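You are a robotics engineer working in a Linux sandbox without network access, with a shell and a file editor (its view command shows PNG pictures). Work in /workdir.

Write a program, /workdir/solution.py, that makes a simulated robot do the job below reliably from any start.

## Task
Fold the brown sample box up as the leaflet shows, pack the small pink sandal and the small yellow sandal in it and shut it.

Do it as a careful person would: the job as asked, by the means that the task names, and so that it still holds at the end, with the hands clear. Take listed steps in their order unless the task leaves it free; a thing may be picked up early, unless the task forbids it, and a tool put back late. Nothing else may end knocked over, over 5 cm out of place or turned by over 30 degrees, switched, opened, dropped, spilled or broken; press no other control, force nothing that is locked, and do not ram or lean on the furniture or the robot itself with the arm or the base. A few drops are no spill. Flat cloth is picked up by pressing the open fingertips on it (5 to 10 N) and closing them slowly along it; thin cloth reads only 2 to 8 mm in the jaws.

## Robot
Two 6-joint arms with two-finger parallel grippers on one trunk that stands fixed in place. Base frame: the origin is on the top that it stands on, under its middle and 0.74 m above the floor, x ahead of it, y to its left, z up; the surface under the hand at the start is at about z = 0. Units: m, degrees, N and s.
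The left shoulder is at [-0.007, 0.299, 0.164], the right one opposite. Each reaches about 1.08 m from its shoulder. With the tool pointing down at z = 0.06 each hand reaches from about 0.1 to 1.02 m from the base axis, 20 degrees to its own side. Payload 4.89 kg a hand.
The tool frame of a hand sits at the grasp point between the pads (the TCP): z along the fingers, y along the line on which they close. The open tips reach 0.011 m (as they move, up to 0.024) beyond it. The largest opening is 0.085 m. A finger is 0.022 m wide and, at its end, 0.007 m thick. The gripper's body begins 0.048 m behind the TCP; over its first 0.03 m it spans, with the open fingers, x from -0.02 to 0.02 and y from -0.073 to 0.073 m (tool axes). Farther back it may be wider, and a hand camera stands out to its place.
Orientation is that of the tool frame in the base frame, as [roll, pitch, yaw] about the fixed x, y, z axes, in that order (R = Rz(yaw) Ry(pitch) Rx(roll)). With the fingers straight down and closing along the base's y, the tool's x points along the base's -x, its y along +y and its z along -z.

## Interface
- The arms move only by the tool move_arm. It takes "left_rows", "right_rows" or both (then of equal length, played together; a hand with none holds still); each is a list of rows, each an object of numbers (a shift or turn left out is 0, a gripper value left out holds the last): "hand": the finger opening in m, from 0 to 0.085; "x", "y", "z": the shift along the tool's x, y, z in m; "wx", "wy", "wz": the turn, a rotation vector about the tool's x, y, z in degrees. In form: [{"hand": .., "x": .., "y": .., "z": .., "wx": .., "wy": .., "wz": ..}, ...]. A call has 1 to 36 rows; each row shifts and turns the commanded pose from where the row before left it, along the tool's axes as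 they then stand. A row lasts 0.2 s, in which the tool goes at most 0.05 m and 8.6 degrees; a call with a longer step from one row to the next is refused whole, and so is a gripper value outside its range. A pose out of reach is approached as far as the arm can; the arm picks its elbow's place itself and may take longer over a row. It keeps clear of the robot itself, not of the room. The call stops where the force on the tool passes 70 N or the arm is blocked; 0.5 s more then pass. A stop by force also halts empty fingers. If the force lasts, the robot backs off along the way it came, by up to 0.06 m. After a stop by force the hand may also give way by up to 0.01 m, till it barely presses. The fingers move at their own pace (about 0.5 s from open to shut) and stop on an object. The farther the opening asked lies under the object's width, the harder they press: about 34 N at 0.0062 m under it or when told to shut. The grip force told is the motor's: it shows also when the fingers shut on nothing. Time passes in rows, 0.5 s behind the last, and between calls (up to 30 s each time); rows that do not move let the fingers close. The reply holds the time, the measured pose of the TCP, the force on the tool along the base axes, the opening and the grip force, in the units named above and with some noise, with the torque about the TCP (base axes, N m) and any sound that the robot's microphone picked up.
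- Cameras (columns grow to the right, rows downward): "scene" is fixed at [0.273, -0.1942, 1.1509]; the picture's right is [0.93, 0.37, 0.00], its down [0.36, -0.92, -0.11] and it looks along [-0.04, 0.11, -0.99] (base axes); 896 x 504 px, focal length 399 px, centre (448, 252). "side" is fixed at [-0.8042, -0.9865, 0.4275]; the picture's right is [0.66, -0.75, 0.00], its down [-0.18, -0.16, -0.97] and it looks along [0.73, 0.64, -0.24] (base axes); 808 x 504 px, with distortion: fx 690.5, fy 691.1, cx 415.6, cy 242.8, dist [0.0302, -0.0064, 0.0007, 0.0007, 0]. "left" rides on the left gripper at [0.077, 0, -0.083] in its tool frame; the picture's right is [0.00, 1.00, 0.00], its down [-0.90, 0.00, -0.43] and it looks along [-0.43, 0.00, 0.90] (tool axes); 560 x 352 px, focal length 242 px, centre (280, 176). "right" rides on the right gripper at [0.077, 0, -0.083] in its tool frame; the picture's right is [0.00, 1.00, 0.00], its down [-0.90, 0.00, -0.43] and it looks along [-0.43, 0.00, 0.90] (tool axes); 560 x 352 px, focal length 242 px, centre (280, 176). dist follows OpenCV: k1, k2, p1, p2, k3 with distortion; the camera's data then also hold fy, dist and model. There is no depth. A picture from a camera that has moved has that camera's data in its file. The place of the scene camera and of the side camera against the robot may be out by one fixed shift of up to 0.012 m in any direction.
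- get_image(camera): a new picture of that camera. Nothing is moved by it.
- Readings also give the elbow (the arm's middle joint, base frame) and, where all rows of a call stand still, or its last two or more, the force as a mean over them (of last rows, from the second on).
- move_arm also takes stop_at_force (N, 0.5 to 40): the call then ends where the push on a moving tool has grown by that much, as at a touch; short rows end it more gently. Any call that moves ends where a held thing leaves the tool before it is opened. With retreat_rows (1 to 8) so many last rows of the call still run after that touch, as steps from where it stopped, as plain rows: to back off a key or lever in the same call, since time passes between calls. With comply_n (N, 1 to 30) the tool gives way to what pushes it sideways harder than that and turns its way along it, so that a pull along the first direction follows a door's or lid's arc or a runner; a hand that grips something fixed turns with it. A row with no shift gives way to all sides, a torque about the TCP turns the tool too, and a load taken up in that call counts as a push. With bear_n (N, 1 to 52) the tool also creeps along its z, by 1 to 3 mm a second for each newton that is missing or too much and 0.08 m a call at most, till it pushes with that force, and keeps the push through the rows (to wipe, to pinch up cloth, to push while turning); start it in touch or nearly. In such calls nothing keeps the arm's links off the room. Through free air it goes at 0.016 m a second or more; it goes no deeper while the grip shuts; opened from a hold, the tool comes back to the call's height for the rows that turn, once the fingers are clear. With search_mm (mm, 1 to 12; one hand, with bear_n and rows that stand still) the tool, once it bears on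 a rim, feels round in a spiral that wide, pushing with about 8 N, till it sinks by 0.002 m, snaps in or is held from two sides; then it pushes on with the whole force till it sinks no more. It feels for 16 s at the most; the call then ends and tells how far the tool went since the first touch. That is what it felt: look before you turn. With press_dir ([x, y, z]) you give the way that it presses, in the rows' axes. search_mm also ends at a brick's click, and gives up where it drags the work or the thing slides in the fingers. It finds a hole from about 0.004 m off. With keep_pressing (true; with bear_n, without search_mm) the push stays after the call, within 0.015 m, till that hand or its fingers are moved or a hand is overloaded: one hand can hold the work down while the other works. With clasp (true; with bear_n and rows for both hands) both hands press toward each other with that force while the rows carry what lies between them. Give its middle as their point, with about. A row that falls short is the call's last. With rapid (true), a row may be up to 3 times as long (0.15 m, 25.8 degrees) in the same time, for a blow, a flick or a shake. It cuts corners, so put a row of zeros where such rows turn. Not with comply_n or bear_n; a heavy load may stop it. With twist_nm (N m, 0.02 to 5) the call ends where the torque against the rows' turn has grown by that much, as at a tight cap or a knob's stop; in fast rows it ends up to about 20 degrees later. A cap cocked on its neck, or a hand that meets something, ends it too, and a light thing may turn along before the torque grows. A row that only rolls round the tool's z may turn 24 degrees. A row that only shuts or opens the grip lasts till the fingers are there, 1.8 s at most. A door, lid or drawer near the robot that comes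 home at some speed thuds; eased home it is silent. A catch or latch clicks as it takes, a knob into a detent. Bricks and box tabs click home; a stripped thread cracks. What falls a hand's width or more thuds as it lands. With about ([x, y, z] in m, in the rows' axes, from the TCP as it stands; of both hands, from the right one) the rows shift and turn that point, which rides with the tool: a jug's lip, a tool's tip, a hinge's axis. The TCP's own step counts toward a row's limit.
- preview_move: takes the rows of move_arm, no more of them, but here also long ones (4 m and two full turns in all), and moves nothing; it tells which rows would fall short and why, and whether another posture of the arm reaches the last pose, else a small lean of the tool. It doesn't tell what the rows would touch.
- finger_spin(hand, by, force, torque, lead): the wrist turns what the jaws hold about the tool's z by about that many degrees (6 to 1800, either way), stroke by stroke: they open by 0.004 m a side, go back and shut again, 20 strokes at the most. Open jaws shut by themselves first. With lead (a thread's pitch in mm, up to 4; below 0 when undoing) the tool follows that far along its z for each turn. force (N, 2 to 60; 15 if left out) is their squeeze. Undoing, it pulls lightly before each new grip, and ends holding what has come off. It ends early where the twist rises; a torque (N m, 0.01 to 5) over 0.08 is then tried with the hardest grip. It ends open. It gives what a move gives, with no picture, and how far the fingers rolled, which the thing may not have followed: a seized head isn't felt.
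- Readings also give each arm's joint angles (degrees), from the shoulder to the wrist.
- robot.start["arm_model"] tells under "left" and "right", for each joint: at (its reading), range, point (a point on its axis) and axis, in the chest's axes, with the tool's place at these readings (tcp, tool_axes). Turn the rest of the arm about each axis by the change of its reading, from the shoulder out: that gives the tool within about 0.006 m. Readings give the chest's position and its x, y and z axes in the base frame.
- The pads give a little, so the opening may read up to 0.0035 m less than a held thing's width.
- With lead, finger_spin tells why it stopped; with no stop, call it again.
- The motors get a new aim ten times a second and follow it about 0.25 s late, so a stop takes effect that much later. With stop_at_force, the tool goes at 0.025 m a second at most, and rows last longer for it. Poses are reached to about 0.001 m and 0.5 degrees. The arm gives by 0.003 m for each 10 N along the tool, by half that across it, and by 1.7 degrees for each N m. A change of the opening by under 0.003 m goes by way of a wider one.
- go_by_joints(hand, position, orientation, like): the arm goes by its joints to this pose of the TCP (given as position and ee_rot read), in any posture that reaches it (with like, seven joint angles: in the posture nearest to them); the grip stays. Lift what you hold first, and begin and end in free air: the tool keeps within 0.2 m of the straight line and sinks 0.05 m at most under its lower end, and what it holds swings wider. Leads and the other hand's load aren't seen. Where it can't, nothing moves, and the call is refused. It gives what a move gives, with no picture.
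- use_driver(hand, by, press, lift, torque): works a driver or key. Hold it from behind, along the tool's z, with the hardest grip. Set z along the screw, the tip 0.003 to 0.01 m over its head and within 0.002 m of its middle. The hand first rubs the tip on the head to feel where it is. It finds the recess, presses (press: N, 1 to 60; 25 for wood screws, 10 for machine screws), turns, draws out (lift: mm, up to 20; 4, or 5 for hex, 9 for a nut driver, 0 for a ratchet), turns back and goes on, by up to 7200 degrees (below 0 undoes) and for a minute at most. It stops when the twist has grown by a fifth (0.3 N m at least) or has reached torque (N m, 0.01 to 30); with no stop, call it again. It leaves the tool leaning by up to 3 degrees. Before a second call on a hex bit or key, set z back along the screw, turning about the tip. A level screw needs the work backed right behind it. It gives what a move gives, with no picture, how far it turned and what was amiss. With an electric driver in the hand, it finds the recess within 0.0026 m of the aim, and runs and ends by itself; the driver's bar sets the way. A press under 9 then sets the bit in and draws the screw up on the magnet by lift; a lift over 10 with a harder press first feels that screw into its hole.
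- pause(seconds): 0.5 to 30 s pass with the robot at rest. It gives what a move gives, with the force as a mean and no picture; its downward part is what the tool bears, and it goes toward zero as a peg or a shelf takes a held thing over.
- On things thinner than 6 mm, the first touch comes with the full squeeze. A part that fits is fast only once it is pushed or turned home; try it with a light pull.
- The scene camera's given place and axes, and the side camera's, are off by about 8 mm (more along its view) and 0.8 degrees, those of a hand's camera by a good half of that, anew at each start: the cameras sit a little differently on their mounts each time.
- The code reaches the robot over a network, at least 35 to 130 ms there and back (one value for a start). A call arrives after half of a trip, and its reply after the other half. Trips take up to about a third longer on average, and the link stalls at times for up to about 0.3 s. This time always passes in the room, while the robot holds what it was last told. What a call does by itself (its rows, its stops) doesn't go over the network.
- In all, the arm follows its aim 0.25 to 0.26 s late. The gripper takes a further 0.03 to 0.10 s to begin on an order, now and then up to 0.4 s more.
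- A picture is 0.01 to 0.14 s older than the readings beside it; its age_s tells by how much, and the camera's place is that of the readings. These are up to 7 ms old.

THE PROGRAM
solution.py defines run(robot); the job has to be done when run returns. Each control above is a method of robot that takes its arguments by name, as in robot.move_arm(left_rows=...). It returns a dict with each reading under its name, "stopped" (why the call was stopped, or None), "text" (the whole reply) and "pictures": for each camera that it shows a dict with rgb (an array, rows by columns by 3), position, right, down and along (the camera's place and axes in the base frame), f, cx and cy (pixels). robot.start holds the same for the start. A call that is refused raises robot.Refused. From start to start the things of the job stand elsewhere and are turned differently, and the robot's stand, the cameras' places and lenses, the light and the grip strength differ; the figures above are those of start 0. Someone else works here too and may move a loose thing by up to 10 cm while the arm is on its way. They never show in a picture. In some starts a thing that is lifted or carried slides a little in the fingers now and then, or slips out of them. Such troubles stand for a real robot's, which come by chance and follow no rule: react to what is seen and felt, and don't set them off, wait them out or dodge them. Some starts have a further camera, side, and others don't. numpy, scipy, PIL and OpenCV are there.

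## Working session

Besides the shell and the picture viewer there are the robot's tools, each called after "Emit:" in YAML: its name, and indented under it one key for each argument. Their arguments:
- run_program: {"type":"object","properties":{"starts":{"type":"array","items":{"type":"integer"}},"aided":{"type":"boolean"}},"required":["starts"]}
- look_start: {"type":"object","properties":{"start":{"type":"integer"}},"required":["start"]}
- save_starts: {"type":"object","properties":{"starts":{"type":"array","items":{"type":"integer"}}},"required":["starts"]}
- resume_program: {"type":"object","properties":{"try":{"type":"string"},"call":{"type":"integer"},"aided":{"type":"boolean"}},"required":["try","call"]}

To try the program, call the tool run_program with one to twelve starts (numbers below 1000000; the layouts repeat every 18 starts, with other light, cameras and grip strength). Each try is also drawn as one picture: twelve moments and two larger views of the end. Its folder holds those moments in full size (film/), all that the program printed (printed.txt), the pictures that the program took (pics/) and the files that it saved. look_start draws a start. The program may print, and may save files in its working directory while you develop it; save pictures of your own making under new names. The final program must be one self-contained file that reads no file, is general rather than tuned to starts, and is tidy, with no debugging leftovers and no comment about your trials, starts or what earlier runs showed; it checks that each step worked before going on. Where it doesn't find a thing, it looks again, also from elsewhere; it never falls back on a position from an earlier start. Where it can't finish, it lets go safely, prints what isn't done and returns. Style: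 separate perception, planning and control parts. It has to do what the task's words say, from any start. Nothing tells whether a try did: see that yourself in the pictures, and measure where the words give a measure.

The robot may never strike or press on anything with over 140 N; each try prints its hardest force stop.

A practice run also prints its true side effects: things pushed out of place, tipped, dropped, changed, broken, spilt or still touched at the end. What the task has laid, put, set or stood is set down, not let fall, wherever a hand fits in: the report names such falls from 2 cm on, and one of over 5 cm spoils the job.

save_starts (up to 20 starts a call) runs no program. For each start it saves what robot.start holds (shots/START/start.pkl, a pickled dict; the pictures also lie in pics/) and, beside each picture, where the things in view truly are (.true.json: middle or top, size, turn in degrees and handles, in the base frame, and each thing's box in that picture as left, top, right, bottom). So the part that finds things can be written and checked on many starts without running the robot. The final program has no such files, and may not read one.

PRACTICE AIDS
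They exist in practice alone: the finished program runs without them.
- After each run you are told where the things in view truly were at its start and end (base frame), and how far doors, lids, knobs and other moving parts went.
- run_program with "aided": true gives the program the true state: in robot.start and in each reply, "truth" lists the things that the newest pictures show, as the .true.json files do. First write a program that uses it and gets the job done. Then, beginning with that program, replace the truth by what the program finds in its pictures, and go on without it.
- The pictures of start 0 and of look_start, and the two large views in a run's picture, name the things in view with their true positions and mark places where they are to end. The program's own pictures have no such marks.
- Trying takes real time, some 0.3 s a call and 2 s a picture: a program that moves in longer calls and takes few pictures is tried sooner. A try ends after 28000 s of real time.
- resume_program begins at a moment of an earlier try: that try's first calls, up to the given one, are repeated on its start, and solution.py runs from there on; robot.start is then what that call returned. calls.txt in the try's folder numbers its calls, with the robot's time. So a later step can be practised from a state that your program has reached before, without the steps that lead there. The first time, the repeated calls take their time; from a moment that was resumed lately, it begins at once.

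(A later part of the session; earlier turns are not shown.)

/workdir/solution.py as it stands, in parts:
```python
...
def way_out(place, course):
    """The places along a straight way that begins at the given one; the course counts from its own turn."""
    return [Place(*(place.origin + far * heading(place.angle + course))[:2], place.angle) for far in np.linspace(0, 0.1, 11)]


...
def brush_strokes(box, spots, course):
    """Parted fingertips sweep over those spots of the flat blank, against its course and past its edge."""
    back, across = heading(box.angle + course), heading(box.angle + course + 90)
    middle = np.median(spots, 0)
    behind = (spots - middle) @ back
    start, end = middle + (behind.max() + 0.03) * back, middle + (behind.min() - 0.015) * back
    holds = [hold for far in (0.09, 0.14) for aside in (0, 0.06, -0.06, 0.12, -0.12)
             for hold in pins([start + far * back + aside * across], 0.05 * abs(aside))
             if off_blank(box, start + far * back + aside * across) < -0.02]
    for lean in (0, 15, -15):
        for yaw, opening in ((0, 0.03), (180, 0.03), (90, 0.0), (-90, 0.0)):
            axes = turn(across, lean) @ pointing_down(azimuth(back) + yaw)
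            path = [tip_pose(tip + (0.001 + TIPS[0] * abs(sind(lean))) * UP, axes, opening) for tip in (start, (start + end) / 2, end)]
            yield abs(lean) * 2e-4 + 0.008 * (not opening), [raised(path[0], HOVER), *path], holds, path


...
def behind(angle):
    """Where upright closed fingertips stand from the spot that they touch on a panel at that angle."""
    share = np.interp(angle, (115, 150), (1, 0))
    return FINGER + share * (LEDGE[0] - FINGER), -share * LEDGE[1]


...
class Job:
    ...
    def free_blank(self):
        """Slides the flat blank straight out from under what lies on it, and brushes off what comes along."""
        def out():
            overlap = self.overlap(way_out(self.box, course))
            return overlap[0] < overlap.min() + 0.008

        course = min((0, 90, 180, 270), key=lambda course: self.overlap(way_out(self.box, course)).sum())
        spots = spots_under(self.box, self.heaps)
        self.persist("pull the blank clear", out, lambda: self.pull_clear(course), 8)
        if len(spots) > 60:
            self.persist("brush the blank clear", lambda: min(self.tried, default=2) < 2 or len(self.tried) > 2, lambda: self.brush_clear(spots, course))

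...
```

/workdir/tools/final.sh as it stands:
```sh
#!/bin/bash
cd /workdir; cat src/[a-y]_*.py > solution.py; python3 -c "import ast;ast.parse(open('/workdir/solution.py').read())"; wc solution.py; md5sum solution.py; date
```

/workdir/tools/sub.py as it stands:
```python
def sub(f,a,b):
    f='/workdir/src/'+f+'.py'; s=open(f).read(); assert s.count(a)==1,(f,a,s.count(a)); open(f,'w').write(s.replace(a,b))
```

Emit:
run_program:
  starts: [6,24,42,60,78,96]
  aided: true

```text
start 6: the program ran to its end; ended at 251 s after 149 calls; force stops 0; side effects: none; picture: runs/101_start6/film.png
truly, at the start (base frame, m): brown sample box middle [0.142, -0.188, 0.002], turned -92.0 degrees; small pink sandal middle [0.073, 0.209, 0.015], turned -63.0 degrees; brown sample box inside top [0.144, -0.188, 0.003], turned -92.0 degrees; small yellow sandal middle [0.262, 0.076, 0.015], turned -1.0 degrees; box leaflet middle [0.627, -0.326, 0.133], turned -95.0 degrees; grey t-shirt middle [0.43, -0.019, 0.048]; brown sample box right lid wing middle [0.368, -0.315, 0.003], turned to -0.0 degrees (shut 90.0, open 0.0); brown sample box lid flap middle [0.474, -0.198, 0.005], turned to -0.0 degrees (shut 90.0, open 0.0); brown sample box left lid wing middle [0.376, -0.075, 0.003], turned to 0.0 degrees (shut 90.0, open 0.0); brown sample box lid middle [0.368, -0.195, 0.003], turned to 0.3 degrees (shut 90.0, open 0.0); jewel stud middle [0.438, 0.234, 0.022], turned 0.0 degrees; brown sample box right back ear middle [0.25, -0.322, 0.002], turned to 0.0 degrees (shut 90.0, open 0.0); folded teal t-shirt middle [0.467, -0.724, 0.029], turned -89.0 degrees; low glitter strap middle [0.524, 0.302, 0.025], turned 0.0 degrees; tall silver strap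 middle [0.47, 0.302, 0.034], turned 0.0 degrees; folded teal t-shirt middle [0.484, -0.719, 0.009], turned -91.0 degrees
truly, at the end (base frame, m): brown sample box middle [0.203, -0.135, 0.002], turned -151.0 degrees; small pink sandal middle [0.073, 0.209, 0.015], turned -63.0 degrees; brown sample box inside top [0.204, -0.137, 0.003], turned -151.0 degrees; small yellow sandal middle [0.058, 0.12, 0.015], turned -180.0 degrees; brown sample box left front ear middle [0.26, 0.016, 0.029], turned to -38.6 degrees (shut 90.0, open 0.0); brown sample box right front ear middle [0.045, -0.1, 0.029], turned to -39.3 degrees (shut 90.0, open 0.0); brown sample box left side middle [0.294, -0.086, 0.031], turned to 85.6 degrees (shut 90.0, open 0.0); brown sample box right side middle [0.112, -0.184, 0.031], turned to 86.2 degrees (shut 90.0, open 0.0); brown sample box front wall middle [0.148, -0.033, 0.002], turned to 0.1 degrees (shut 90.0, open 0.0); brown sample box wall top middle [0.132, -0.005, 0.002], turned to 0.0 degrees (shut 90.0, open 0.0); brown sample box inner wall middle [0.117, 0.023, 0.002], turned to 0.0 degrees (shut 90.0, open 0.0); brown sample box right back ear middle [0.147, -0.286, 0.029], turned to -39.3 degrees (shut 90.0, open 0.0); grey t-shirt middle [0.426, -0.03, 0.042]; brown sample box left back ear middle [0.361, -0.17, 0.029], turned to -38.6 degrees (shut 90.0, open 0.0); brown sample box back wall middle [0.258, -0.237, 0.002], turned to -0.0 degrees (shut 90.0, open 0.0); bent shank middle [0.257, 0.212, 0.035], turned 0.0 degrees
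truly, parts that move: brown sample box right lid wing turns from 90 (shut) to 0 (open) degrees: -0 at the start, -0 to 0.6 on the way, 0.6 at the end; brown sample box lid flap turns from 90 (shut) to 0 (open) degrees: -0 at the start, -0 to 2.8 on the way, 1.1 at the end; brown sample box left lid wing turns from 90 (shut) to 0 (open) degrees: 0 at the start, 0 to 2.9 on the way, 0.3 at the end; brown sample box lid turns from 90 (shut) to 0 (open) degrees: 0.3 at the start, -0.2 to 0.3 on the way, 0 at the end; brown sample box right back ear turns from 90 (shut) to 0 (open) degrees: 0 at the start, -78.8 to 0.3 on the way, -39.3 at the end; brown sample box front wall turns from 90 (shut) to 0 (open) degrees: -0 at the start, -0 to 0.1 on the way, 0.1 at the end; brown sample box left side turns from 90 (shut) to 0 (open) degrees: -0 at the start, -0 to 161.5 on the way, 85.6 at the end; brown sample box left front ear turns from 90 (shut) to 0 (open) degrees: -0 at the start, -78.9 to 0.2 on the way, -38.6 at the end

start 24: the program ran to its end; ended at 218 s after 123 calls; force stops 0; side effects: none; picture: runs/101_start24/film.png
truly, at the start (base frame, m): brown sample box middle [0.142, -0.188, 0.002], turned -92.0 degrees; small pink sandal middle [0.073, 0.209, 0.015], turned -63.0 degrees; brown sample box inside top [0.144, -0.188, 0.003], turned -92.0 degrees; small yellow sandal middle [0.262, 0.076, 0.015], turned -1.0 degrees; grey t-shirt middle [0.43, -0.019, 0.048]; brown sample box left lid wing middle [0.376, -0.075, 0.003], turned to 0.0 degrees (shut 90.0, open 0.0); jewel stud middle [0.438, 0.234, 0.022], turned 0.0 degrees; box leaflet middle [0.627, -0.326, 0.133], turned -95.0 degrees; brown sample box lid flap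 middle [0.474, -0.198, 0.005], turned to -0.0 degrees (shut 90.0, open 0.0); low glitter strap middle [0.524, 0.302, 0.025], turned 0.0 degrees; tall silver strap middle [0.47, 0.302, 0.034], turned 0.0 degrees; folded teal t-shirt middle [0.467, -0.724, 0.029], turned -89.0 degrees; folded teal t-shirt middle [0.484, -0.719, 0.009], turned -91.0 degrees; brown sample box lid middle [0.368, -0.195, 0.003], turned to 0.3 degrees (shut 90.0, open 0.0); brown sample box left back ear middle [0.259, -0.061, 0.002], turned to -0.0 degrees (shut 90.0, open 0.0); bent shank middle [0.257, 0.212, 0.035], turned 0.0 degrees
truly, at the end (base frame, m): brown sample box middle [0.206, -0.133, 0.002], turned -151.0 degrees; small pink sandal middle [0.073, 0.209, 0.015], turned -63.0 degrees; brown sample box inside top [0.206, -0.135, 0.003], turned -151.0 degrees; small yellow sandal middle [0.059, 0.121, 0.015], turned -179.0 degrees; brown sample box left front ear middle [0.262, 0.019, 0.029], turned to -38.6 degrees (shut 90.0, open 0.0); brown sample box right front ear middle [0.048, -0.099, 0.029], turned to -39.4 degrees (shut 90.0, open 0.0); brown sample box front wall middle [0.15, -0.031, 0.002], turned to 0.1 degrees (shut 90.0, open 0.0); brown sample box wall top middle [0.134, -0.003, 0.002], turned to 0.0 degrees (shut 90.0, open 0.0); brown sample box right side middle [0.115, -0.183, 0.031], turned to 86.6 degrees (shut 90.0, open 0.0); brown sample box inner wall middle [0.119, 0.025, 0.002], turned to 0.0 degrees (shut 90.0, open 0.0); brown sample box left side middle [0.297, -0.083, 0.031], turned to 85.5 degrees (shut 90.0, open 0.0); brown sample box right back ear middle [0.15, -0.284, 0.029], turned to -39.4 degrees (shut 90.0, open 0.0); bent shank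 middle [0.257, 0.212, 0.035], turned 0.0 degrees; grey t-shirt middle [0.429, -0.034, 0.042]; brown sample box left back ear middle [0.364, -0.167, 0.029], turned to -38.6 degrees (shut 90.0, open 0.0); brown sample box back wall middle [0.261, -0.235, 0.002], turned to -0.0 degrees (shut 90.0, open 0.0)
truly, parts that move: brown sample box left lid wing turns from 90 (shut) to 0 (open) degrees: 0 at the start, 0 to 3.3 on the way, 0.3 at the end; brown sample box lid flap turns from 90 (shut) to 0 (open) degrees: -0 at the start, -0 to 3.6 on the way, 1.1 at the end; brown sample box lid turns from 90 (shut) to 0 (open) degrees: 0.3 at the start, -0.3 to 0.3 on the way, 0 at the end; brown sample box left back ear turns from 90 (shut) to 0 (open) degrees: -0 at the start, -78.8 to 0.1 on the way, -38.6 at the end; brown sample box front wall turns from 90 (shut) to 0 (open) degrees: -0 at the start, -0 to 0.1 on the way, 0.1 at the end; brown sample box wall top turns from 90 (shut) to 0 (open) degrees: 0 at the start, 0 to 0 on the way, 0 at the end; brown sample box left side turns from 90 (shut) to 0 (open) degrees: -0 at the start, -0 to 161.6 on the way, 85.5 at the end; brown sample box right side turns from 90 (shut) to 0 (open) degrees: -0 at the start, -0 to 162.2 on the way, 86.6 at the end

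start 42: the program ran to its end; ended at 220 s after 121 calls; force stops 0; side effects: none; picture: runs/101_start42/film.png
truly, at the start (base frame, m): brown sample box middle [0.142, -0.188, 0.002], turned -92.0 degrees; small pink sandal middle [0.073, 0.209, 0.015], turned -63.0 degrees; brown sample box inside top [0.144, -0.188, 0.003], turned -92.0 degrees; small yellow sandal middle [0.262, 0.076, 0.015], turned -1.0 degrees; box leaflet middle [0.627, -0.326, 0.133], turned -95.0 degrees; grey t-shirt middle [0.43, -0.019, 0.048]; folded teal t-shirt middle [0.467, -0.724, 0.029], turned -89.0 degrees; brown sample box right lid wing middle [0.368, -0.315, 0.003], turned to -0.0 degrees (shut 90.0, open 0.0); folded teal t-shirt middle [0.484, -0.719, 0.009], turned -91.0 degrees; brown sample box left lid wing middle [0.376, -0.075, 0.003], turned to 0.0 degrees (shut 90.0, open 0.0); brown sample box lid flap middle [0.474, -0.198, 0.005], turned to -0.0 degrees (shut 90.0, open 0.0); jewel stud middle [0.438, 0.234, 0.022], turned 0.0 degrees; brown sample box lid middle [0.368, -0.195, 0.003], turned to 0.3 degrees (shut 90.0, open 0.0); low glitter strap middle [0.524, 0.302, 0.025], turned 0.0 degrees; tall silver strap middle [0.47, 0.302, 0.034], turned 0.0 degrees; brown sample box right back ear middle [0.25, -0.322, 0.002], turned to 0.0 degrees (shut 90.0, open 0.0)
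truly, at the end (base frame, m): brown sample box middle [0.203, -0.135, 0.002], turned -151.0 degrees; small pink sandal middle [0.073, 0.209, 0.015], turned -63.0 degrees; brown sample box inside top [0.204, -0.136, 0.003], turned -151.0 degrees; small yellow sandal middle [0.058, 0.12, 0.015], turned -180.0 degrees; brown sample box left front ear middle [0.259, 0.017, 0.029], turned to -38.5 degrees (shut 90.0, open 0.0); brown sample box right front ear middle [0.045, -0.1, 0.03], turned to -39.7 degrees (shut 90.0, open 0.0); brown sample box left side middle [0.294, -0.085, 0.031], turned to 85.3 degrees (shut 90.0, open 0.0); brown sample box right side middle [0.113, -0.184, 0.031], turned to 87.1 degrees (shut 90.0, open 0.0); brown sample box front wall middle [0.147, -0.033, 0.002], turned to 0.1 degrees (shut 90.0, open 0.0); brown sample box wall top middle [0.132, -0.005, 0.002], turned to 0.0 degrees (shut 90.0, open 0.0); brown sample box inner wall middle [0.117, 0.023, 0.002], turned to 0.0 degrees (shut 90.0, open 0.0); brown sample box right back ear middle [0.147, -0.286, 0.03], turned to -39.7 degrees (shut 90.0, open 0.0); grey t-shirt middle [0.43, -0.027, 0.043]; brown sample box left back ear middle [0.361, -0.169, 0.029], turned to -38.5 degrees (shut 90.0, open 0.0); brown sample box back wall middle [0.259, -0.236, 0.002], turned to -0.0 degrees (shut 90.0, open 0.0); bent shank middle [0.257, 0.212, 0.035], turned 0.0 degrees
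truly, parts that move: brown sample box right lid wing turns from 90 (shut) to 0 (open) degrees: -0 at the start, -0 to 1.1 on the way, 1.1 at the end; brown sample box left lid wing turns from 90 (shut) to 0 (open) degrees: 0 at the start, 0 to 3.3 on the way, 1 at the end; brown sample box lid flap turns from 90 (shut) to 0 (open) degrees: -0 at the start, -0 to 3.5 on the way, 1 at the end; brown sample box lid turns from 90 (shut) to 0 (open) degrees: 0.3 at the start, -0.3 to 0.3 on the way, -0.1 at the end; brown sample box right back ear turns from 90 (shut) to 0 (open) degrees: 0 at the start, -78.8 to 0.4 on the way, -39.7 at the end; brown sample box front wall turns from 90 (shut) to 0 (open) degrees: -0 at the start, -0 to 0.1 on the way, 0.1 at the end; brown sample box left side turns from 90 (shut) to 0 (open) degrees: -0 at the start, -0 to 161.5 on the way, 85.3 at the end; brown sample box wall top turns from 90 (shut) to 0 (open) degrees: 0 at the start, 0 to 0 on the way, 0 at the end

start 60: the program ran to its end; ended at 199 s after 118 calls; force stops 1, the hardest at 70 N; side effects: none; picture: runs/101_start60/film.png
truly, at the start (base frame, m): brown sample box middle [0.142, -0.188, 0.002], turned -92.0 degrees; small pink sandal middle [0.073, 0.209, 0.015], turned -63.0 degrees; brown sample box inside top [0.144, -0.188, 0.003], turned -92.0 degrees; small yellow sandal middle [0.262, 0.076, 0.015], turned -1.0 degrees; grey t-shirt middle [0.43, -0.019, 0.048]; jewel stud middle [0.438, 0.234, 0.022], turned 0.0 degrees; box leaflet middle [0.627, -0.326, 0.133], turned -95.0 degrees; folded teal t-shirt middle [0.467, -0.724, 0.029], turned -89.0 degrees; low glitter strap middle [0.524, 0.302, 0.025], turned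 0.0 degrees; tall silver strap middle [0.47, 0.302, 0.034], turned 0.0 degrees; brown sample box left lid wing middle [0.376, -0.075, 0.003], turned to 0.0 degrees (shut 90.0, open 0.0); folded teal t-shirt middle [0.484, -0.719, 0.009], turned -91.0 degrees; brown sample box lid flap middle [0.474, -0.198, 0.005], turned to -0.0 degrees (shut 90.0, open 0.0); brown sample box right lid wing middle [0.368, -0.315, 0.003], turned to -0.0 degrees (shut 90.0, open 0.0); padded heel pin middle [0.498, 0.386, 0.033], turned 0.0 degrees; bent shank middle [0.257, 0.212, 0.035], turned 0.0 degrees
truly, at the end (base frame, m): brown sample box middle [0.203, -0.135, 0.002], turned -152.0 degrees; small pink sandal middle [0.073, 0.209, 0.015], turned -63.0 degrees; brown sample box inside top [0.204, -0.137, 0.003], turned -152.0 degrees; small yellow sandal middle [0.058, 0.12, 0.015], turned -180.0 degrees; brown sample box left front ear middle [0.261, 0.016, 0.029], turned to -38.8 degrees (shut 90.0, open 0.0); brown sample box right front ear middle [0.046, -0.099, 0.029], turned to -39.3 degrees (shut 90.0, open 0.0); brown sample box left side middle [0.294, -0.087, 0.031], turned to 85.7 degrees (shut 90.0, open 0.0); brown sample box right side middle [0.112, -0.184, 0.031], turned to 86.4 degrees (shut 90.0, open 0.0); brown sample box front wall middle [0.149, -0.033, 0.002], turned to 0.1 degrees (shut 90.0, open 0.0); brown sample box wall top middle [0.133, -0.005, 0.002], turned to -0.0 degrees (shut 90.0, open 0.0); brown sample box inner wall middle [0.118, 0.024, 0.002], turned to 0.0 degrees (shut 90.0, open 0.0); brown sample box right back ear middle [0.145, -0.286, 0.029], turned to -39.3 degrees (shut 90.0, open 0.0); grey t-shirt middle [0.43, -0.032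, 0.044]; brown sample box left back ear middle [0.361, -0.172, 0.029], turned to -38.8 degrees (shut 90.0, open 0.0); bent shank middle [0.257, 0.212, 0.035], turned 0.0 degrees; brown sample box back wall middle [0.257, -0.238, 0.002], turned to -0.0 degrees (shut 90.0, open 0.0)
truly, parts that move: brown sample box left lid wing turns from 90 (shut) to 0 (open) degrees: 0 at the start, 0 to 2.3 on the way, 1.3 at the end; brown sample box lid flap turns from 90 (shut) to 0 (open) degrees: -0 at the start, -0 to 2.6 on the way, 1 at the end; brown sample box right lid wing turns from 90 (shut) to 0 (open) degrees: -0 at the start, -0 to 1.3 on the way, 1.3 at the end; brown sample box front wall turns from 90 (shut) to 0 (open) degrees: -0 at the start, -0 to 0.1 on the way, 0.1 at the end; brown sample box left side turns from 90 (shut) to 0 (open) degrees: -0 at the start, -0 to 161.6 on the way, 85.7 at the end; brown sample box back wall turns from 90 (shut) to 0 (open) degrees: 0.5 at the start, -0.1 to 0.5 on the way, -0 at the end; brown sample box wall top turns from 90 (shut) to 0 (open) degrees: 0 at the start, 0 to 0 on the way, -0 at the end; brown sample box left front ear turns from 90 (shut) to 0 (open) degrees: -0 at the start, -78.9 to 0.1 on the way, -38.8 at the end

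start 78: the program ran to its end; ended at 262 s after 148 calls; force stops 0; side effects: none; picture: runs/101_start78/film.png
truly, at the start (base frame, m): brown sample box middle [0.142, -0.188, 0.002], turned -92.0 degrees; small pink sandal middle [0.073, 0.209, 0.015], turned -63.0 degrees; brown sample box inside top [0.144, -0.188, 0.003], turned -92.0 degrees; small yellow sandal middle [0.262, 0.076, 0.015], turned -1.0 degrees; box leaflet middle [0.627, -0.326, 0.133], turned -95.0 degrees; brown sample box right lid wing middle [0.368, -0.315, 0.003], turned to -0.0 degrees (shut 90.0, open 0.0); grey t-shirt middle [0.43, -0.019, 0.048]; low glitter strap middle [0.524, 0.302, 0.025], turned 0.0 degrees; brown sample box lid flap middle [0.474, -0.198, 0.005], turned to -0.0 degrees (shut 90.0, open 0.0); brown sample box right back ear middle [0.25, -0.322, 0.002], turned to 0.0 degrees (shut 90.0, open 0.0); jewel stud middle [0.438, 0.234, 0.022], turned 0.0 degrees; brown sample box lid middle [0.368, -0.195, 0.003], turned to 0.3 degrees (shut 90.0, open 0.0); tall silver strap middle [0.47, 0.302, 0.034], turned 0.0 degrees; brown sample box left lid wing middle [0.376, -0.075, 0.003], turned to 0.0 degrees (shut 90.0, open 0.0); brown sample box back wall middle [0.258, -0.191, 0.002], turned to 0.5 degrees (shut 90.0, open 0.0); padded heel pin middle [0.498, 0.386, 0.033], turned 0.0 degrees
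truly, at the end (base frame, m): brown sample box middle [0.203, -0.139, 0.002], turned -151.0 degrees; small pink sandal middle [0.073, 0.209, 0.015], turned -63.0 degrees; brown sample box inside top [0.204, -0.141, 0.003], turned -151.0 degrees; small yellow sandal middle [0.06, 0.119, 0.015], turned -180.0 degrees; brown sample box left front ear middle [0.258, 0.013, 0.029], turned to -39.3 degrees (shut 90.0, open 0.0); brown sample box right front ear middle [0.045, -0.106, 0.029], turned to -39.5 degrees (shut 90.0, open 0.0); brown sample box left side middle [0.293, -0.089, 0.031], turned to 86.6 degrees (shut 90.0, open 0.0); brown sample box right side middle [0.113, -0.189, 0.031], turned to 86.7 degrees (shut 90.0, open 0.0); brown sample box front wall middle [0.147, -0.038, 0.002], turned to 0.1 degrees (shut 90.0, open 0.0); brown sample box wall top middle [0.131, -0.01, 0.002], turned to 0.0 degrees (shut 90.0, open 0.0); brown sample box inner wall middle [0.116, 0.018, 0.002], turned to 0.0 degrees (shut 90.0, open 0.0); brown sample box right back ear middle [0.148, -0.291, 0.029], turned to -39.5 degrees (shut 90.0, open 0.0); grey t-shirt middle [0.423, -0.034, 0.042]; brown sample box left back ear middle [0.361, -0.173, 0.029], turned to -39.3 degrees (shut 90.0, open 0.0); brown sample box back wall middle [0.26, -0.24, 0.002], turned to -0.0 degrees (shut 90.0, open 0.0); bent shank middle [0.257, 0.212, 0.035], turned 0.0 degrees
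truly, parts that move: brown sample box right lid wing turns from 90 (shut) to 0 (open) degrees: -0 at the start, -0 to 0.7 on the way, 0.7 at the end; brown sample box lid flap turns from 90 (shut) to 0 (open) degrees: -0 at the start, -0 to 1 on the way, 0.9 at the end; brown sample box right back ear turns from 90 (shut) to 0 (open) degrees: 0 at the start, -78.8 to 0.4 on the way, -39.5 at the end; brown sample box lid turns from 90 (shut) to 0 (open) degrees: 0.3 at the start, -0.3 to 0.5 on the way, 0 at the end; brown sample box left lid wing turns from 90 (shut) to 0 (open) degrees: 0 at the start, 0 to 2.9 on the way, 0.3 at the end; brown sample box back wall turns from 90 (shut) to 0 (open) degrees: 0.5 at the start, -0.1 to 0.5 on the way, -0 at the end; brown sample box front wall turns from 90 (shut) to 0 (open) degrees: -0 at the start, -0 to 0.1 on the way, 0.1 at the end; brown sample box left side turns from 90 (shut) to 0 (open) degrees: -0 at the start, -0 to 161.9 on the way, 86.6 at the end
Trouble with the step 'brush the blank clear': the left hand was stopped (fell short)

start 96: the program ran to its end; ended at 211 s after 121 calls; force stops 0; side effects: none; picture: runs/101_start96/film.png
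truly, at the start (base frame, m): brown sample box middle [0.142, -0.188, 0.002], turned -92.0 degrees; small pink sandal middle [0.073, 0.209, 0.015], turned -63.0 degrees; brown sample box inside top [0.144, -0.188, 0.003], turned -92.0 degrees; small yellow sandal middle [0.262, 0.076, 0.015], turned -1.0 degrees; box leaflet middle [0.627, -0.326, 0.133], turned -95.0 degrees; grey t-shirt middle [0.43, -0.019, 0.048]; brown sample box right lid wing middle [0.368, -0.315, 0.003], turned to -0.0 degrees (shut 90.0, open 0.0); brown sample box lid flap middle [0.474, -0.198, 0.005], turned to -0.0 degrees (shut 90.0, open 0.0); brown sample box lid middle [0.368, -0.195, 0.003], turned to 0.3 degrees (shut 90.0, open 0.0); brown sample box left lid wing middle [0.376, -0.075, 0.003], turned to 0.0 degrees (shut 90.0, open 0.0); jewel stud middle [0.438, 0.234, 0.022], turned 0.0 degrees; brown sample box right back ear middle [0.25, -0.322, 0.002], turned to 0.0 degrees (shut 90.0, open 0.0); low glitter strap middle [0.524, 0.302, 0.025], turned 0.0 degrees; tall silver strap middle [0.47, 0.302, 0.034], turned 0.0 degrees; brown sample box back wall middle [0.258, -0.191, 0.002], turned to 0.5 degrees (shut 90.0, open 0.0); folded teal t-shirt middle [0.467, -0.724, 0.029], turned -89.0 degrees
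truly, at the end (base frame, m): brown sample box middle [0.204, -0.139, 0.002], turned -151.0 degrees; small pink sandal middle [0.073, 0.209, 0.015], turned -63.0 degrees; brown sample box inside top [0.205, -0.14, 0.003], turned -151.0 degrees; small yellow sandal middle [0.058, 0.119, 0.015], turned -180.0 degrees; brown sample box left front ear middle [0.261, 0.013, 0.029], turned to -38.3 degrees (shut 90.0, open 0.0); brown sample box right front ear middle [0.046, -0.104, 0.029], turned to -39.3 degrees (shut 90.0, open 0.0); brown sample box left side middle [0.296, -0.089, 0.031], turned to 85.2 degrees (shut 90.0, open 0.0); brown sample box right side middle [0.113, -0.188, 0.031], turned to 86.3 degrees (shut 90.0, open 0.0); brown sample box front wall middle [0.149, -0.037, 0.002], turned to 0.1 degrees (shut 90.0, open 0.0); brown sample box wall top middle [0.133, -0.008, 0.002], turned to 0.0 degrees (shut 90.0, open 0.0); brown sample box inner wall middle [0.118, 0.02, 0.002], turned to 0.0 degrees (shut 90.0, open 0.0); brown sample box right back ear middle [0.148, -0.29, 0.029], turned to -39.3 degrees (shut 90.0, open 0.0); grey t-shirt middle [0.43, -0.026, 0.043]; brown sample box left back ear middle [0.362, -0.174, 0.029], turned to -38.3 degrees (shut 90.0, open 0.0); bent shank middle [0.257, 0.212, 0.035], turned 0.0 degrees; brown sample box back wall middle [0.259, -0.24, 0.002], turned to -0.0 degrees (shut 90.0, open 0.0)
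truly, parts that move: brown sample box right lid wing turns from 90 (shut) to 0 (open) degrees: -0 at the start, -0 to 0.8 on the way, 0.8 at the end; brown sample box lid flap turns from 90 (shut) to 0 (open) degrees: -0 at the start, -0 to 2.9 on the way, 1.2 at the end; brown sample box lid turns from 90 (shut) to 0 (open) degrees: 0.3 at the start, -0.2 to 0.3 on the way, -0 at the end; brown sample box left lid wing turns from 90 (shut) to 0 (open) degrees: 0 at the start, 0 to 2.5 on the way, 0.1 at the end; brown sample box right back ear turns from 90 (shut) to 0 (open) degrees: 0 at the start, -78.9 to 0.3 on the way, -39.3 at the end; brown sample box back wall turns from 90 (shut) to 0 (open) degrees: 0.5 at the start, -0.1 to 0.5 on the way, -0 at the end; brown sample box front wall turns from 90 (shut) to 0 (open) degrees: -0 at the start, -0 to 0.1 on the way, 0.1 at the end; brown sample box left side turns from 90 (shut) to 0 (open) degrees: -0 at the start, -0 to 161.4 on the way, 85.2 at the end
```

```bash
cd /workdir && for s in 6 24 42 60 78 96; do r=runs/101_start$s; echo $r; grep -E "DRAG|COVER|shirt=|passed its|PRINT| brush |EXC" $r/log.txt | sed -E "s/ (l|r)[a-z]+=[-0-9]+//g" | cut -c1-125 | tail -n +2| head -16; done
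```

```text
runs/101_start6
DRAG (142,-188,88.1) -> (139,-268,88.1) overlap [0.083 0.003]
 #43 drag l 26 [-116 -231   27] F [ 5  0 15] w0.1 [-78  -6] -3  shirt=426,-40 SLOW68
STEP brush the blank clear #47 t85 17:39:27 (142,-266,85.1) [0.0 1.9 4.6]
COVER 557 39 (array([ 0.124, -0.284]), array([ 0.144, -0.244])) [0.426, -0.039, 0.043]
 #61 brush l 2 [  96 -266   38] F [0 0 1] w29.6 [0 0] 0   
 #62 brush l 9 [ 160 -266   27] F [-2  0  0] w29.6 [0 0] 0  shirt=426,-28 SLOW16
 #63 brush l 8 [  95 -266  108] F [ 1 -1  0] w29.6 [0 0] 0  shirt=426,-32 SLOW16
STEP brush the blank clear #64 t112 17:40:18 (144,-266,85.0) [-0.2 -1.2 4.4]
COVER 557 3 (array([ 0.1, -0.3]), array([ 0.144, -0.256])) [0.426, -0.032, 0.042]
 #78 brush l 2 [  70 -261   39] F [0 0 1] w30.1 [1 1] 0   
 #79 brush l 11 [ 157 -261   28] F [-1 -1 -1] w30.1 [1 1] 0  shirt=426,-28 
 #80 brush l 9 [  69 -261  108] F [1 1 0] w30.1 [1 1] 0  shirt=426,-32 
STEP brush the blank clear #81 t132 17:40:49 (144,-267,85.0) [-0.5 -0.8 4.5]
COVER 557 2 (array([ 0.144, -0.26 ]), array([ 0.144, -0.256])) [0.426, -0.031, 0.042]
 #95 brush l 2 [ 115 -258   38] F [1 0 0] w30.2 [1 1] 0   
 #96 brush l 7 [ 160 -259   28] F [-1  0 -1] w30.2 [1 1] 0  shirt=426,-28 
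runs/101_start24
DRAG (141,-187,88.2) -> (139,-277,88.2) overlap [0.091 0.004]
 #43 drag l 29 [-130 -229   26] F [ 6  0 14] w0.0 [-89  -4] -5  shirt=428,-44 SLOW87
 #44 drag l 5 [ -42 -227  140] F [0 0 0] w0.0 [ 2 -4] -4  shirt=428,-42 
STEP brush the blank clear #47 t86 17:39:44 (142,-274,84.3) [0.6 0.7 5.0]
COVER 581 21 (array([ 0.132, -0.284]), array([ 0.144, -0.256])) [0.428, -0.042, 0.043]
 #61 brush l 2 [ 101 -274   37] F [0 0 0] w30.0 [ 0 -1] 0   
 #62 brush l 7 [ 160 -274   27] F [0 0 1] w30.0 [ 0 -1] 0  shirt=428,-32 
 #63 brush l 7 [ 102 -273  106] F [ 0 -1  0] w30.0 [ 0 -1] 0  shirt=428,-34 
STEP brush the blank clear #64 t112 17:40:23 (142,-275,84.3) [0.2 1.5 5.0]
COVER 581 0 0 [0.429, -0.034, 0.042]
EXC Failed('stop') [('run', 2105), ('main', 2123), ('work', 2006), ('p', 2112)]
END #123 t218 17:42:05 shirt=428,-34
runs/101_start42
DRAG (142,-187,88.3) -> (139,-276,88.3) overlap [ 0.086 -0.   ]
 #43 drag l 29 [-130 -233   27] F [ 6  1 13] w0.2 [-77  -8] -5  shirt=428,-36 SLOW81
STEP brush the blank clear #47 t86 17:39:37 (145,-262,84.3) [0.1 1.2 4.4]
COVER 563 27 (array([ 0.132, -0.284]), array([ 0.144, -0.244])) [0.428, -0.036, 0.043]
 #61 brush l 2 [ 102 -265   40] F [0 0 0] w30.0 [-1  0] 0   
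 #62 brush l 7 [ 159 -267   28] F [-1 -1  1] w30.0 [-1  0] 0  shirt=430,-26 
 #63 brush l 7 [ 104 -266  107] F [1 0 0] w30.0 [-1  0] 0  shirt=430,-28 
STEP brush the blank clear #64 t119 17:40:18 (146,-261,84.0) [0.7 0.5 4.1]
COVER 563 0 0 [0.43, -0.028, 0.043]
EXC Failed('stop') [('run', 2105), ('main', 2123), ('work', 2006), ('p', 2112)]
END #121 t220 17:41:59 shirt=430,-28
runs/101_start60
DRAG (141,-188,88.1) -> (138,-278,88.1) overlap [0.088 0.003]
 #43 drag l 29 [ -46 -230   27] F [0 0 1] w0.1 [-30  -2] -2  shirt=432,-26 SLOW56 stopped in row 11 (left hand): the force on
 #44 drag l 5 [  42 -232  146] F [1 0 0] w0.1 [60 -2] -2  shirt=432,-24 SLOW11
DRAG (141,-218,85.8) -> (137,-268,85.8) overlap [ 0.047 -0.   ]
 #55 drag l 17 [ -71 -180   27] F [ 5  0 14] w0.1 [-54  -1] -2  shirt=430,-32 SLOW40
STEP brush the blank clear #59 t90 17:40:23 (139,-272,84.4) [0.4 0.2 4.6]
COVER 545 0 0 [0.43, -0.032, 0.044]
EXC Failed('stop') [('run', 2105), ('main', 2123), ('work', 2006), ('p', 2112)]
END #118 t199 17:42:08 shirt=430,-32
runs/101_start78
DRAG (142,-188,88.0) -> (139,-278,88.0) overlap [0.081 0.005]
 #43 drag l 29 [ -78 -180   26] F [ 5  1 16] w0.0 [-94   0] -2  shirt=424,-44 SLOW81
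STEP brush the blank clear #47 t89 17:39:53 (137,-282,86.6) [-0.9 0.5 5.7]
COVER 583 27 (array([ 0.128, -0.28 ]), array([ 0.144, -0.248])) [0.423, -0.043, 0.043]
 #61 brush l 2 [  99 -263   40] F [-1  0  0] w29.9 [0 1] 0   
 #62 brush l 9 [ 158 -266   29] F [-2  1  0] w29.9 [0 1] 0  shirt=422,-36 
 #63 brush l 8 [  97 -266  106] F [1 0 0] w29.9 [0 1] 0   
STEP brush the blank clear #64 t118 17:40:34 (140,-282,86.4) [0.3 -0.8 5.5]
PRINT Trouble with the step 'brush the blank clear': the left hand was stopped (fell short)
STEP brush the blank clear #71 t124 17:40:41 (139,-282,86.5) [0.2 0.2 5.5]
COVER 583 2 (array([ 0.144, -0.264]), array([ 0.144, -0.26 ])) [0.422, -0.037, 0.042]
 #85 brush l 2 [ 116 -264   36] F [1 0 0] w30.1 [1 1] 0   
 #86 brush l 7 [ 160 -263   27] F [-1  0  0] w30.1 [1 1] 0  shirt=424,-32 
 #87 brush l 7 [ 114 -261  105] F [0 1 0] w30.1 [1 1] 0   
STEP brush the blank clear #88 t147 17:41:21 (139,-282,86.5) [-1.1 -0.7 5.7]
COVER 583 0 0 [0.423, -0.033, 0.042]
runs/101_start96
DRAG (143,-188,87.9) -> (140,-268,87.9) overlap [0.083 0.003]
 #43 drag l 26 [-113 -231   26] F [ 6  1 15] w0.0 [-72  -3] -5  shirt=428,-36 SLOW87
 #44 drag l 5 [ -34 -229  141] F [0 0 0] w0.0 [10 -3] -4  shirt=428,-34 
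STEP brush the blank clear #47 t82 17:39:41 (143,-258,84.2) [0.3 -0.0 3.8]
COVER 579 34 (array([ 0.132, -0.284]), array([ 0.144, -0.24 ])) [0.428, -0.034, 0.044]
 #61 brush l 2 [ 102 -266   40] F [0 0 0] w29.9 [0 1] 0   
 #62 brush l 7 [ 158 -266   27] F [-1  1  0] w29.9 [0 1] 0  shirt=430,-24 
 #63 brush l 7 [ 102 -265  107] F [1 1 0] w29.9 [0 1] 0  shirt=430,-26 
STEP brush the blank clear #64 t108 17:40:20 (144,-258,84.2) [0.2 -1.1 3.7]
COVER 579 0 0 [0.43, -0.026, 0.043]
EXC Failed('stop') [('run', 2105), ('main', 2123), ('work', 2006), ('p', 2112)]
END #121 t211 17:41:57 shirt=430,-26
```

```bash
cd /workdir && grep -B6 -A4 "fell short)" runs/101_start78/log.txt | cut -c1-200; sed -n 62,70p runs/101_start78/calls.txt | cut -c1-200; grep -E "^pair|legs" runs/101_start{6,24,42,96}/log.txt | head -20 | cut -c6-80
```

```text
 #62 brush l 9 [ 158 -266   29] F [-2  1  0] w29.9 [0 1] 0  shirt=422,-36 
 #63 brush l 8 [  97 -266  106] F [1 0 0] w29.9 [0 1] 0   
 #64 unpin r 4 [ -63 -269  106] F [0 0 0] w0.1 [0 1] 1   
STEP brush the blank clear #64 t118 17:40:34 (140,-282,86.4) [0.3 -0.8 5.5]
 #65 reach l 4 [  86 -256  210] F [0 0 1] w0.0 [0 1] 1   
 #67 reach l 13 [ 101 -255  215] F [0 0 0] w0.0 [0 1] 1   
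PRINT Trouble with the step 'brush the blank clear': the left hand was stopped (fell short)
 #68 let_go r 2 [ -63 -269  149] F [1 0 0] w0.1 [0 1] 1   
FIT #71 t124 (139,-282,86.5) [0.2 0.2 5.5] 370 2 [0.3 0.5 0.1]   0.2s
STEP brush the blank clear #71 t124 17:40:41 (139,-282,86.5) [0.2 0.2 5.5]
 #72 reach l 13 [  91 -259  213] F [ 0  0 -1] w0.0 [0 0] 1   
62 113.8 s move_arm
63 116.1 s move_arm
64 117.5 s move_arm
65 119.0 s move_arm
66 119.2 s get_image
67 122.5 s move_arm
68 123.5 s move_arm
69 123.6 s get_image
70 123.8 s get_image
101_start6/log.txt:pair 0.016 ('left', 1, 600) 0.7s
101_start6/log.txt:pair 0.017 ('left', 1, 600) 0.3s
101_start6/log.txt:pair 0.017 ('left', 1, 600) 0.7s
101_start6/log.txt:pair 0.024 ('left', 15, 214) 0.7s
101_start6/log.txt:pair 0.024 ('left', 15, 214) 0.7s
101_start6/log.txt:pair 0.009 ('right', 12, 228) 0.6s
101_start6/log.txt:pair 0.01 ('right', 12, 220) 0.7s
101_start24/log.txt:pair 0.02 ('left', 1, 600) 0.4s
101_start24/log.txt:pair 0.017 ('left', 15, 215) 0.4s
101_start24/log.txt:pair 0.017 ('left', 15, 215) 0.3s
101_start24/log.txt:pair 0.009 ('right', 12, 228) 0.5s
101_start24/log.txt:pair 0.009 ('right', 12, 228) 0.7s
101_start42/log.txt:pair 0.015 ('left', 0, 670) 0.7s
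101_start42/log.txt:pair 0.025 ('left', 15, 214) 0.6s
101_start42/log.txt:pair 0.025 ('left', 15, 214) 0.8s
101_start42/log.txt:pair 0.01 ('right', 12, 220) 0.5s
101_start42/log.txt:pair 0.01 ('right', 12, 220) 0.6s
101_start96/log.txt:pair 0.012 ('left', 1, 600) 0.4s
101_start96/log.txt:pair 0.025 ('left', 15, 214) 1.0s
101_start96/log.txt:pair 0.025 ('left', 15, 214) 0.8s
```

```bash
cd /workdir && cat > /tmp/e.py <<'E'
exec(open('/workdir/tools/sub.py').read())
sub('d_view','(behind.min() - 0.015)','(behind.min() - 0.02)')
sub('j_job','''        def out():
            overlap = self.overlap(way_out(self.box, course))
            return overlap[0] < overlap.min() + 0.008
''','''        def pulled():
            overlap = self.overlap(way_out(self.box, course))
            return overlap[0] < overlap.min() + 0.008

        def brushed():
            return min(self.tried, default=2) < 2 or len(self.tried) > 2
''')
sub('j_job','''"pull the blank clear", out,''','''"pull the blank clear", pulled,''')
sub('j_job','''lambda: min(self.tried, default=2) < 2 or len(self.tried) > 2, lambda''','''brushed, lambda''')
E
python3 /tmp/e.py; tools/final.sh; cp solution.py old/final_v3.py; python3 -m pyflakes solution.py 2>/dev/null; awk 'length>140' solution.py | wc -l
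```

```text
  2027  12681 103953 solution.py
7c35c45ce43ca51af765384499f7273e  solution.py
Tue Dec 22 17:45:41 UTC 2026
3
```

Emit:
run_program:
  starts: [68,69,70,71,72,73,76,77,83,85,92,132]

```text
start 68: the program ran to its end; ended at 644 s after 380 calls; force stops 0; side effects: none; picture: runs/102_start68/film.png
truly, at the start (base frame, m): brown sample box middle [0.117, -0.242, 0.002], turned -162.0 degrees; small pink sandal middle [0.053, 0.178, 0.015], turned 76.0 degrees; brown sample box inside top [0.117, -0.243, 0.003], turned -162.0 degrees; small yellow sandal middle [0.184, 0.043, 0.015], turned -8.0 degrees; grey t-shirt middle [0.43, -0.019, 0.047]; box leaflet middle [0.638, -0.316, 0.133], turned -91.0 degrees; folded teal t-shirt middle [0.467, -0.724, 0.029], turned -89.0 degrees; folded teal t-shirt middle [0.484, -0.719, 0.009], turned -91.0 degrees; brown sample box left lid wing middle [0.303, -0.422, 0.002], turned to 0.0 degrees (shut 90.0, open 0.0); brown sample box left front ear middle [0.205, -0.094, 0.002], turned to -0.0 degrees (shut 90.0, open 0.0); brown sample box left side middle [0.241, -0.201, 0.002], turned to 0.0 degrees (shut 90.0, open 0.0); brown sample box lid flap middle [0.221, -0.557, 0.002], turned to 0.0 degrees (shut 90.0, open 0.0); bent shank middle [0.257, 0.212, 0.035], turned 0.0 degrees; brown sample box left back ear middle [0.276, -0.307, 0.002], turned to 0.0 degrees (shut 90.0, open 0.0); brown sample box lid middle [0.188, -0.456, 0.002], turned to 0.0 degrees (shut 90.0, open 0.0); jewel stud middle [0.438, 0.234, 0.022], turned 0.0 degrees
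truly, at the end (base frame, m): brown sample box middle [0.19, -0.134, 0.002], turned -143.0 degrees; small pink sandal middle [0.217, -0.115, 0.018], turned -55.0 degrees; brown sample box inside top [0.191, -0.135, 0.003], turned -143.0 degrees; small yellow sandal middle [0.161, -0.152, 0.018], turned 126.0 degrees; brown sample box lid middle [0.194, -0.139, 0.057], turned to 93.5 degrees (shut 90.0, open 0.0); brown sample box back wall middle [0.242, -0.204, 0.031], turned to 88.0 degrees (shut 90.0, open 0.0); brown sample box left back ear middle [0.297, -0.157, 0.031], turned to 90.0 degrees (shut 90.0, open 0.0); brown sample box left lid wing middle [0.269, -0.079, 0.035], turned to 90.6 degrees (shut 90.0, open 0.0); brown sample box left side middle [0.271, -0.073, 0.031], turned to 89.6 degrees (shut 90.0, open 0.0); brown sample box wall top middle [0.14, -0.067, 0.06], turned to 79.7 degrees (shut 90.0, open 0.0); brown sample box right lid wing middle [0.115, -0.194, 0.035], turned to 92.8 degrees (shut 90.0, open 0.0); brown sample box right side middle [0.108, -0.194, 0.031], turned to 89.5 degrees (shut 90.0, open 0.0); brown sample box lid flap middle [0.144, -0.073, 0.031], turned to 86.4 degrees (shut 90.0, open 0.0); brown sample box inner wall middle [0.142, -0.07, 0.032], turned to 99.5 degrees (shut 90.0, open 0.0); brown sample box front wall middle [0.138, -0.064, 0.031], turned to 89.6 degrees (shut 90.0, open 0.0); brown sample box left front ear middle [0.198, -0.023, 0.031], turned to 89.6 degrees (shut 90.0, open 0.0)
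truly, parts that move: brown sample box left lid wing turns from 90 (shut) to 0 (open) degrees: 0 at the start, 0 to 172 on the way, 90.6 at the end; brown sample box left front ear turns from 90 (shut) to 0 (open) degrees: -0 at the start, -78.9 to 160.5 on the way, 89.6 at the end; brown sample box left side turns from 90 (shut) to 0 (open) degrees: 0 at the start, 0 to 161.8 on the way, 89.6 at the end; brown sample box lid flap turns from 90 (shut) to 0 (open) degrees: 0 at the start, -0.1 to 122.3 on the way, 86.4 at the end; brown sample box left back ear turns from 90 (shut) to 0 (open) degrees: 0 at the start, -78.8 to 158.6 on the way, 90 at the end; brown sample box lid turns from 90 (shut) to 0 (open) degrees: 0 at the start, -0.7 to 93.5 on the way, 93.5 at the end; brown sample box front wall turns from 90 (shut) to 0 (open) degrees: -0 at the start, -1.3 to 90.5 on the way, 89.6 at the end; brown sample box wall top turns from 90 (shut) to 0 (open) degrees: -0 at the start, -0.5 to 80.8 on the way, 79.7 at the end
The box is folded, packed and shut.

start 69: the program ran to its end; ended at 668 s after 378 calls; force stops 1, the hardest at 71 N; side effects: none; picture: runs/102_start69/film.png
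truly, at the start (base frame, m): brown sample box middle [0.144, -0.241, 0.002], turned -178.0 degrees; small pink sandal middle [0.057, 0.183, 0.015], turned -45.0 degrees; brown sample box inside top [0.144, -0.243, 0.003], turned -178.0 degrees; small yellow sandal middle [0.132, 0.032, 0.015], turned 17.0 degrees; folded teal t-shirt middle [0.467, -0.724, 0.029], turned -89.0 degrees; folded teal t-shirt middle [0.484, -0.719, 0.009], turned -91.0 degrees; grey t-shirt middle [0.43, -0.019, 0.047]; brown sample box left lid wing middle [0.272, -0.466, 0.002], turned to 0.0 degrees (shut 90.0, open 0.0); box leaflet middle [0.614, -0.333, 0.133], turned -89.0 degrees; brown sample box lid flap middle [0.157, -0.573, 0.002], turned to 0.0 degrees (shut 90.0, open 0.0); brown sample box left back ear middle [0.279, -0.349, 0.002], turned to 0.0 degrees (shut 90.0, open 0.0); blue t-shirt middle [0.125, -0.739, 0.047]; brown sample box lid middle [0.153, -0.467, 0.002], turned to 0.0 degrees (shut 90.0, open 0.0); jewel stud middle [0.438, 0.234, 0.022], turned 0.0 degrees; low glitter strap middle [0.524, 0.302, 0.025], turned 0.0 degrees; tall silver strap middle [0.47, 0.302, 0.034], turned 0.0 degrees
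truly, at the end (base frame, m): brown sample box middle [0.192, -0.131, 0.002], turned -143.0 degrees; small pink sandal middle [0.057, 0.183, 0.015], turned -45.0 degrees; brown sample box inside top [0.193, -0.132, 0.003], turned -143.0 degrees; small yellow sandal middle [0.227, 0.137, 0.015], turned 174.0 degrees; brown sample box left lid wing middle [0.384, -0.223, 0.103], turned to 90.4 degrees (shut 90.0, open 0.0); brown sample box wall top middle [0.141, -0.064, 0.06], turned to 80.4 degrees (shut 90.0, open 0.0); brown sample box inner wall middle [0.143, -0.067, 0.032], turned to 98.8 degrees (shut 90.0, open 0.0); brown sample box front wall middle [0.139, -0.062, 0.031], turned to 89.6 degrees (shut 90.0, open 0.0); brown sample box lid flap middle [0.351, -0.34, 0.154], turned to 62.2 degrees (shut 90.0, open 0.0); brown sample box right front ear middle [0.083, -0.108, 0.031], turned to 89.6 degrees (shut 90.0, open 0.0); brown sample box left front ear middle [0.199, -0.021, 0.031], turned to 89.6 degrees (shut 90.0, open 0.0); brown sample box lid middle [0.313, -0.29, 0.083], turned to 0.7 degrees (shut 90.0, open 0.0); brown sample box right side middle [0.11, -0.193, 0.031], turned to 88.8 degrees (shut 90.0, open 0.0); brown sample box left side middle [0.272, -0.069, 0.031], turned to 89.8 degrees (shut 90.0, open 0.0); brown sample box right back ear middle [0.183, -0.24, 0.031], turned to 92.3 degrees (shut 90.0, open 0.0); brown sample box left back ear middle [0.298, -0.152, 0.031], turned to 93.7 degrees (shut 90.0, open 0.0)
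truly, parts that move: brown sample box left lid wing turns from 90 (shut) to 0 (open) degrees: 0 at the start, 0 to 172 on the way, 90.4 at the end; brown sample box lid flap turns from 90 (shut) to 0 (open) degrees: 0 at the start, -0.1 to 121.6 on the way, 62.2 at the end; brown sample box left back ear turns from 90 (shut) to 0 (open) degrees: 0 at the start, -78.9 to 160.8 on the way, 93.7 at the end; brown sample box lid turns from 90 (shut) to 0 (open) degrees: 0 at the start, -0.3 to 14.3 on the way, 0.7 at the end; brown sample box front wall turns from 90 (shut) to 0 (open) degrees: -0 at the start, -3.1 to 90.5 on the way, 89.6 at the end; brown sample box back wall turns from 90 (shut) to 0 (open) degrees: -0 at the start, -4.1 to 90.5 on the way, 35.1 at the end; brown sample box left side turns from 90 (shut) to 0 (open) degrees: 0 at the start, 0 to 161.8 on the way, 89.8 at the end; brown sample box right side turns from 90 (shut) to 0 (open) degrees: 0 at the start, 0 to 162.2 on the way, 88.8 at the end
Trouble with the step 'turn an ear in': the jaws missed the yellow sandal or lost it
Trouble with the step 'pack the pink sandal': no free path for the hands
Trouble with the step 'pack the pink sandal': no free path for the hands
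Trouble with the step 'pack the pink sandal': no free path for the hands
Trouble with the step 'pack the pink sandal': no free path for the hands
Trouble with the step 'pack the pink sandal': no free path for the hands
Trouble with the step 'pack the pink sandal': no free path for the hands
Trouble with the step 'pack the pink sandal': no free path for the hands
Trouble with the step 'pack the pink sandal': no free path for the hands
Not done: pack the pink sandal, and the steps after it.

start 70: the program ran to its end; ended at 639 s after 384 calls; force stops 0; side effects: none; picture: runs/102_start70/film.png
truly, at the start (base frame, m): brown sample box middle [0.077, -0.189, 0.002], turned 169.0 degrees; small pink sandal middle [0.054, 0.188, 0.015], turned -176.0 degrees; brown sample box inside top [0.077, -0.191, 0.003], turned 169.0 degrees; small yellow sandal middle [0.171, 0.072, 0.015], turned -11.0 degrees; grey t-shirt middle [0.43, -0.019, 0.047]; folded teal t-shirt middle [0.467, -0.724, 0.029], turned -89.0 degrees; folded teal t-shirt middle [0.484, -0.719, 0.009], turned -91.0 degrees; jewel stud middle [0.438, 0.234, 0.022], turned 0.0 degrees; box leaflet middle [0.622, -0.329, 0.133], turned -89.0 degrees; brown sample box left front ear middle [0.227, -0.105, 0.002], turned to -0.0 degrees (shut 90.0, open 0.0); bent shank middle [0.257, 0.212, 0.035], turned 0.0 degrees; blue t-shirt middle [0.125, -0.739, 0.047]; tall silver strap middle [0.47, 0.302, 0.034], turned 0.0 degrees; brown sample box left lid wing middle [0.149, -0.438, 0.002], turned to 0.0 degrees (shut 90.0, open 0.0); low glitter strap middle [0.524, 0.302, 0.025], turned 0.0 degrees; right footbed middle [0.311, 0.294, 0.033], turned 0.0 degrees
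truly, at the end (base frame, m): brown sample box middle [0.191, -0.131, 0.002], turned -142.0 degrees; small pink sandal middle [0.214, -0.109, 0.018], turned 128.0 degrees; small yellow sandal middle [0.166, -0.151, 0.018], turned -53.0 degrees; brown sample box wall top middle [0.14, -0.065, 0.06], turned to 80.9 degrees (shut 90.0, open 0.0); brown sample box lid middle [0.195, -0.137, 0.057], turned to 93.8 degrees (shut 90.0, open 0.0); brown sample box back wall middle [0.244, -0.201, 0.031], turned to 87.9 degrees (shut 90.0, open 0.0); brown sample box front wall middle [0.138, -0.062, 0.031], turned to 89.6 degrees (shut 90.0, open 0.0); brown sample box inner wall middle [0.142, -0.068, 0.032], turned to 98.3 degrees (shut 90.0, open 0.0); brown sample box left back ear middle [0.299, -0.153, 0.031], turned to 89.5 degrees (shut 90.0, open 0.0); brown sample box lid flap middle [0.145, -0.072, 0.03], turned to 86.1 degrees (shut 90.0, open 0.0); brown sample box left front ear middle [0.197, -0.021, 0.031], turned to 89.6 degrees (shut 90.0, open 0.0); brown sample box left lid wing middle [0.27, -0.075, 0.034], turned to 90.0 degrees (shut 90.0, open 0.0); brown sample box left side middle [0.271, -0.069, 0.031], turned to 89.6 degrees (shut 90.0, open 0.0); brown sample box right back ear middle [0.184, -0.241, 0.031], turned to 89.8 degrees (shut 90.0, open 0.0); brown sample box right front ear middle [0.083, -0.109, 0.031], turned to 89.6 degrees (shut 90.0, open 0.0); brown sample box right lid wing middle [0.117, -0.193, 0.034], turned to 92.2 degrees (shut 90.0, open 0.0)
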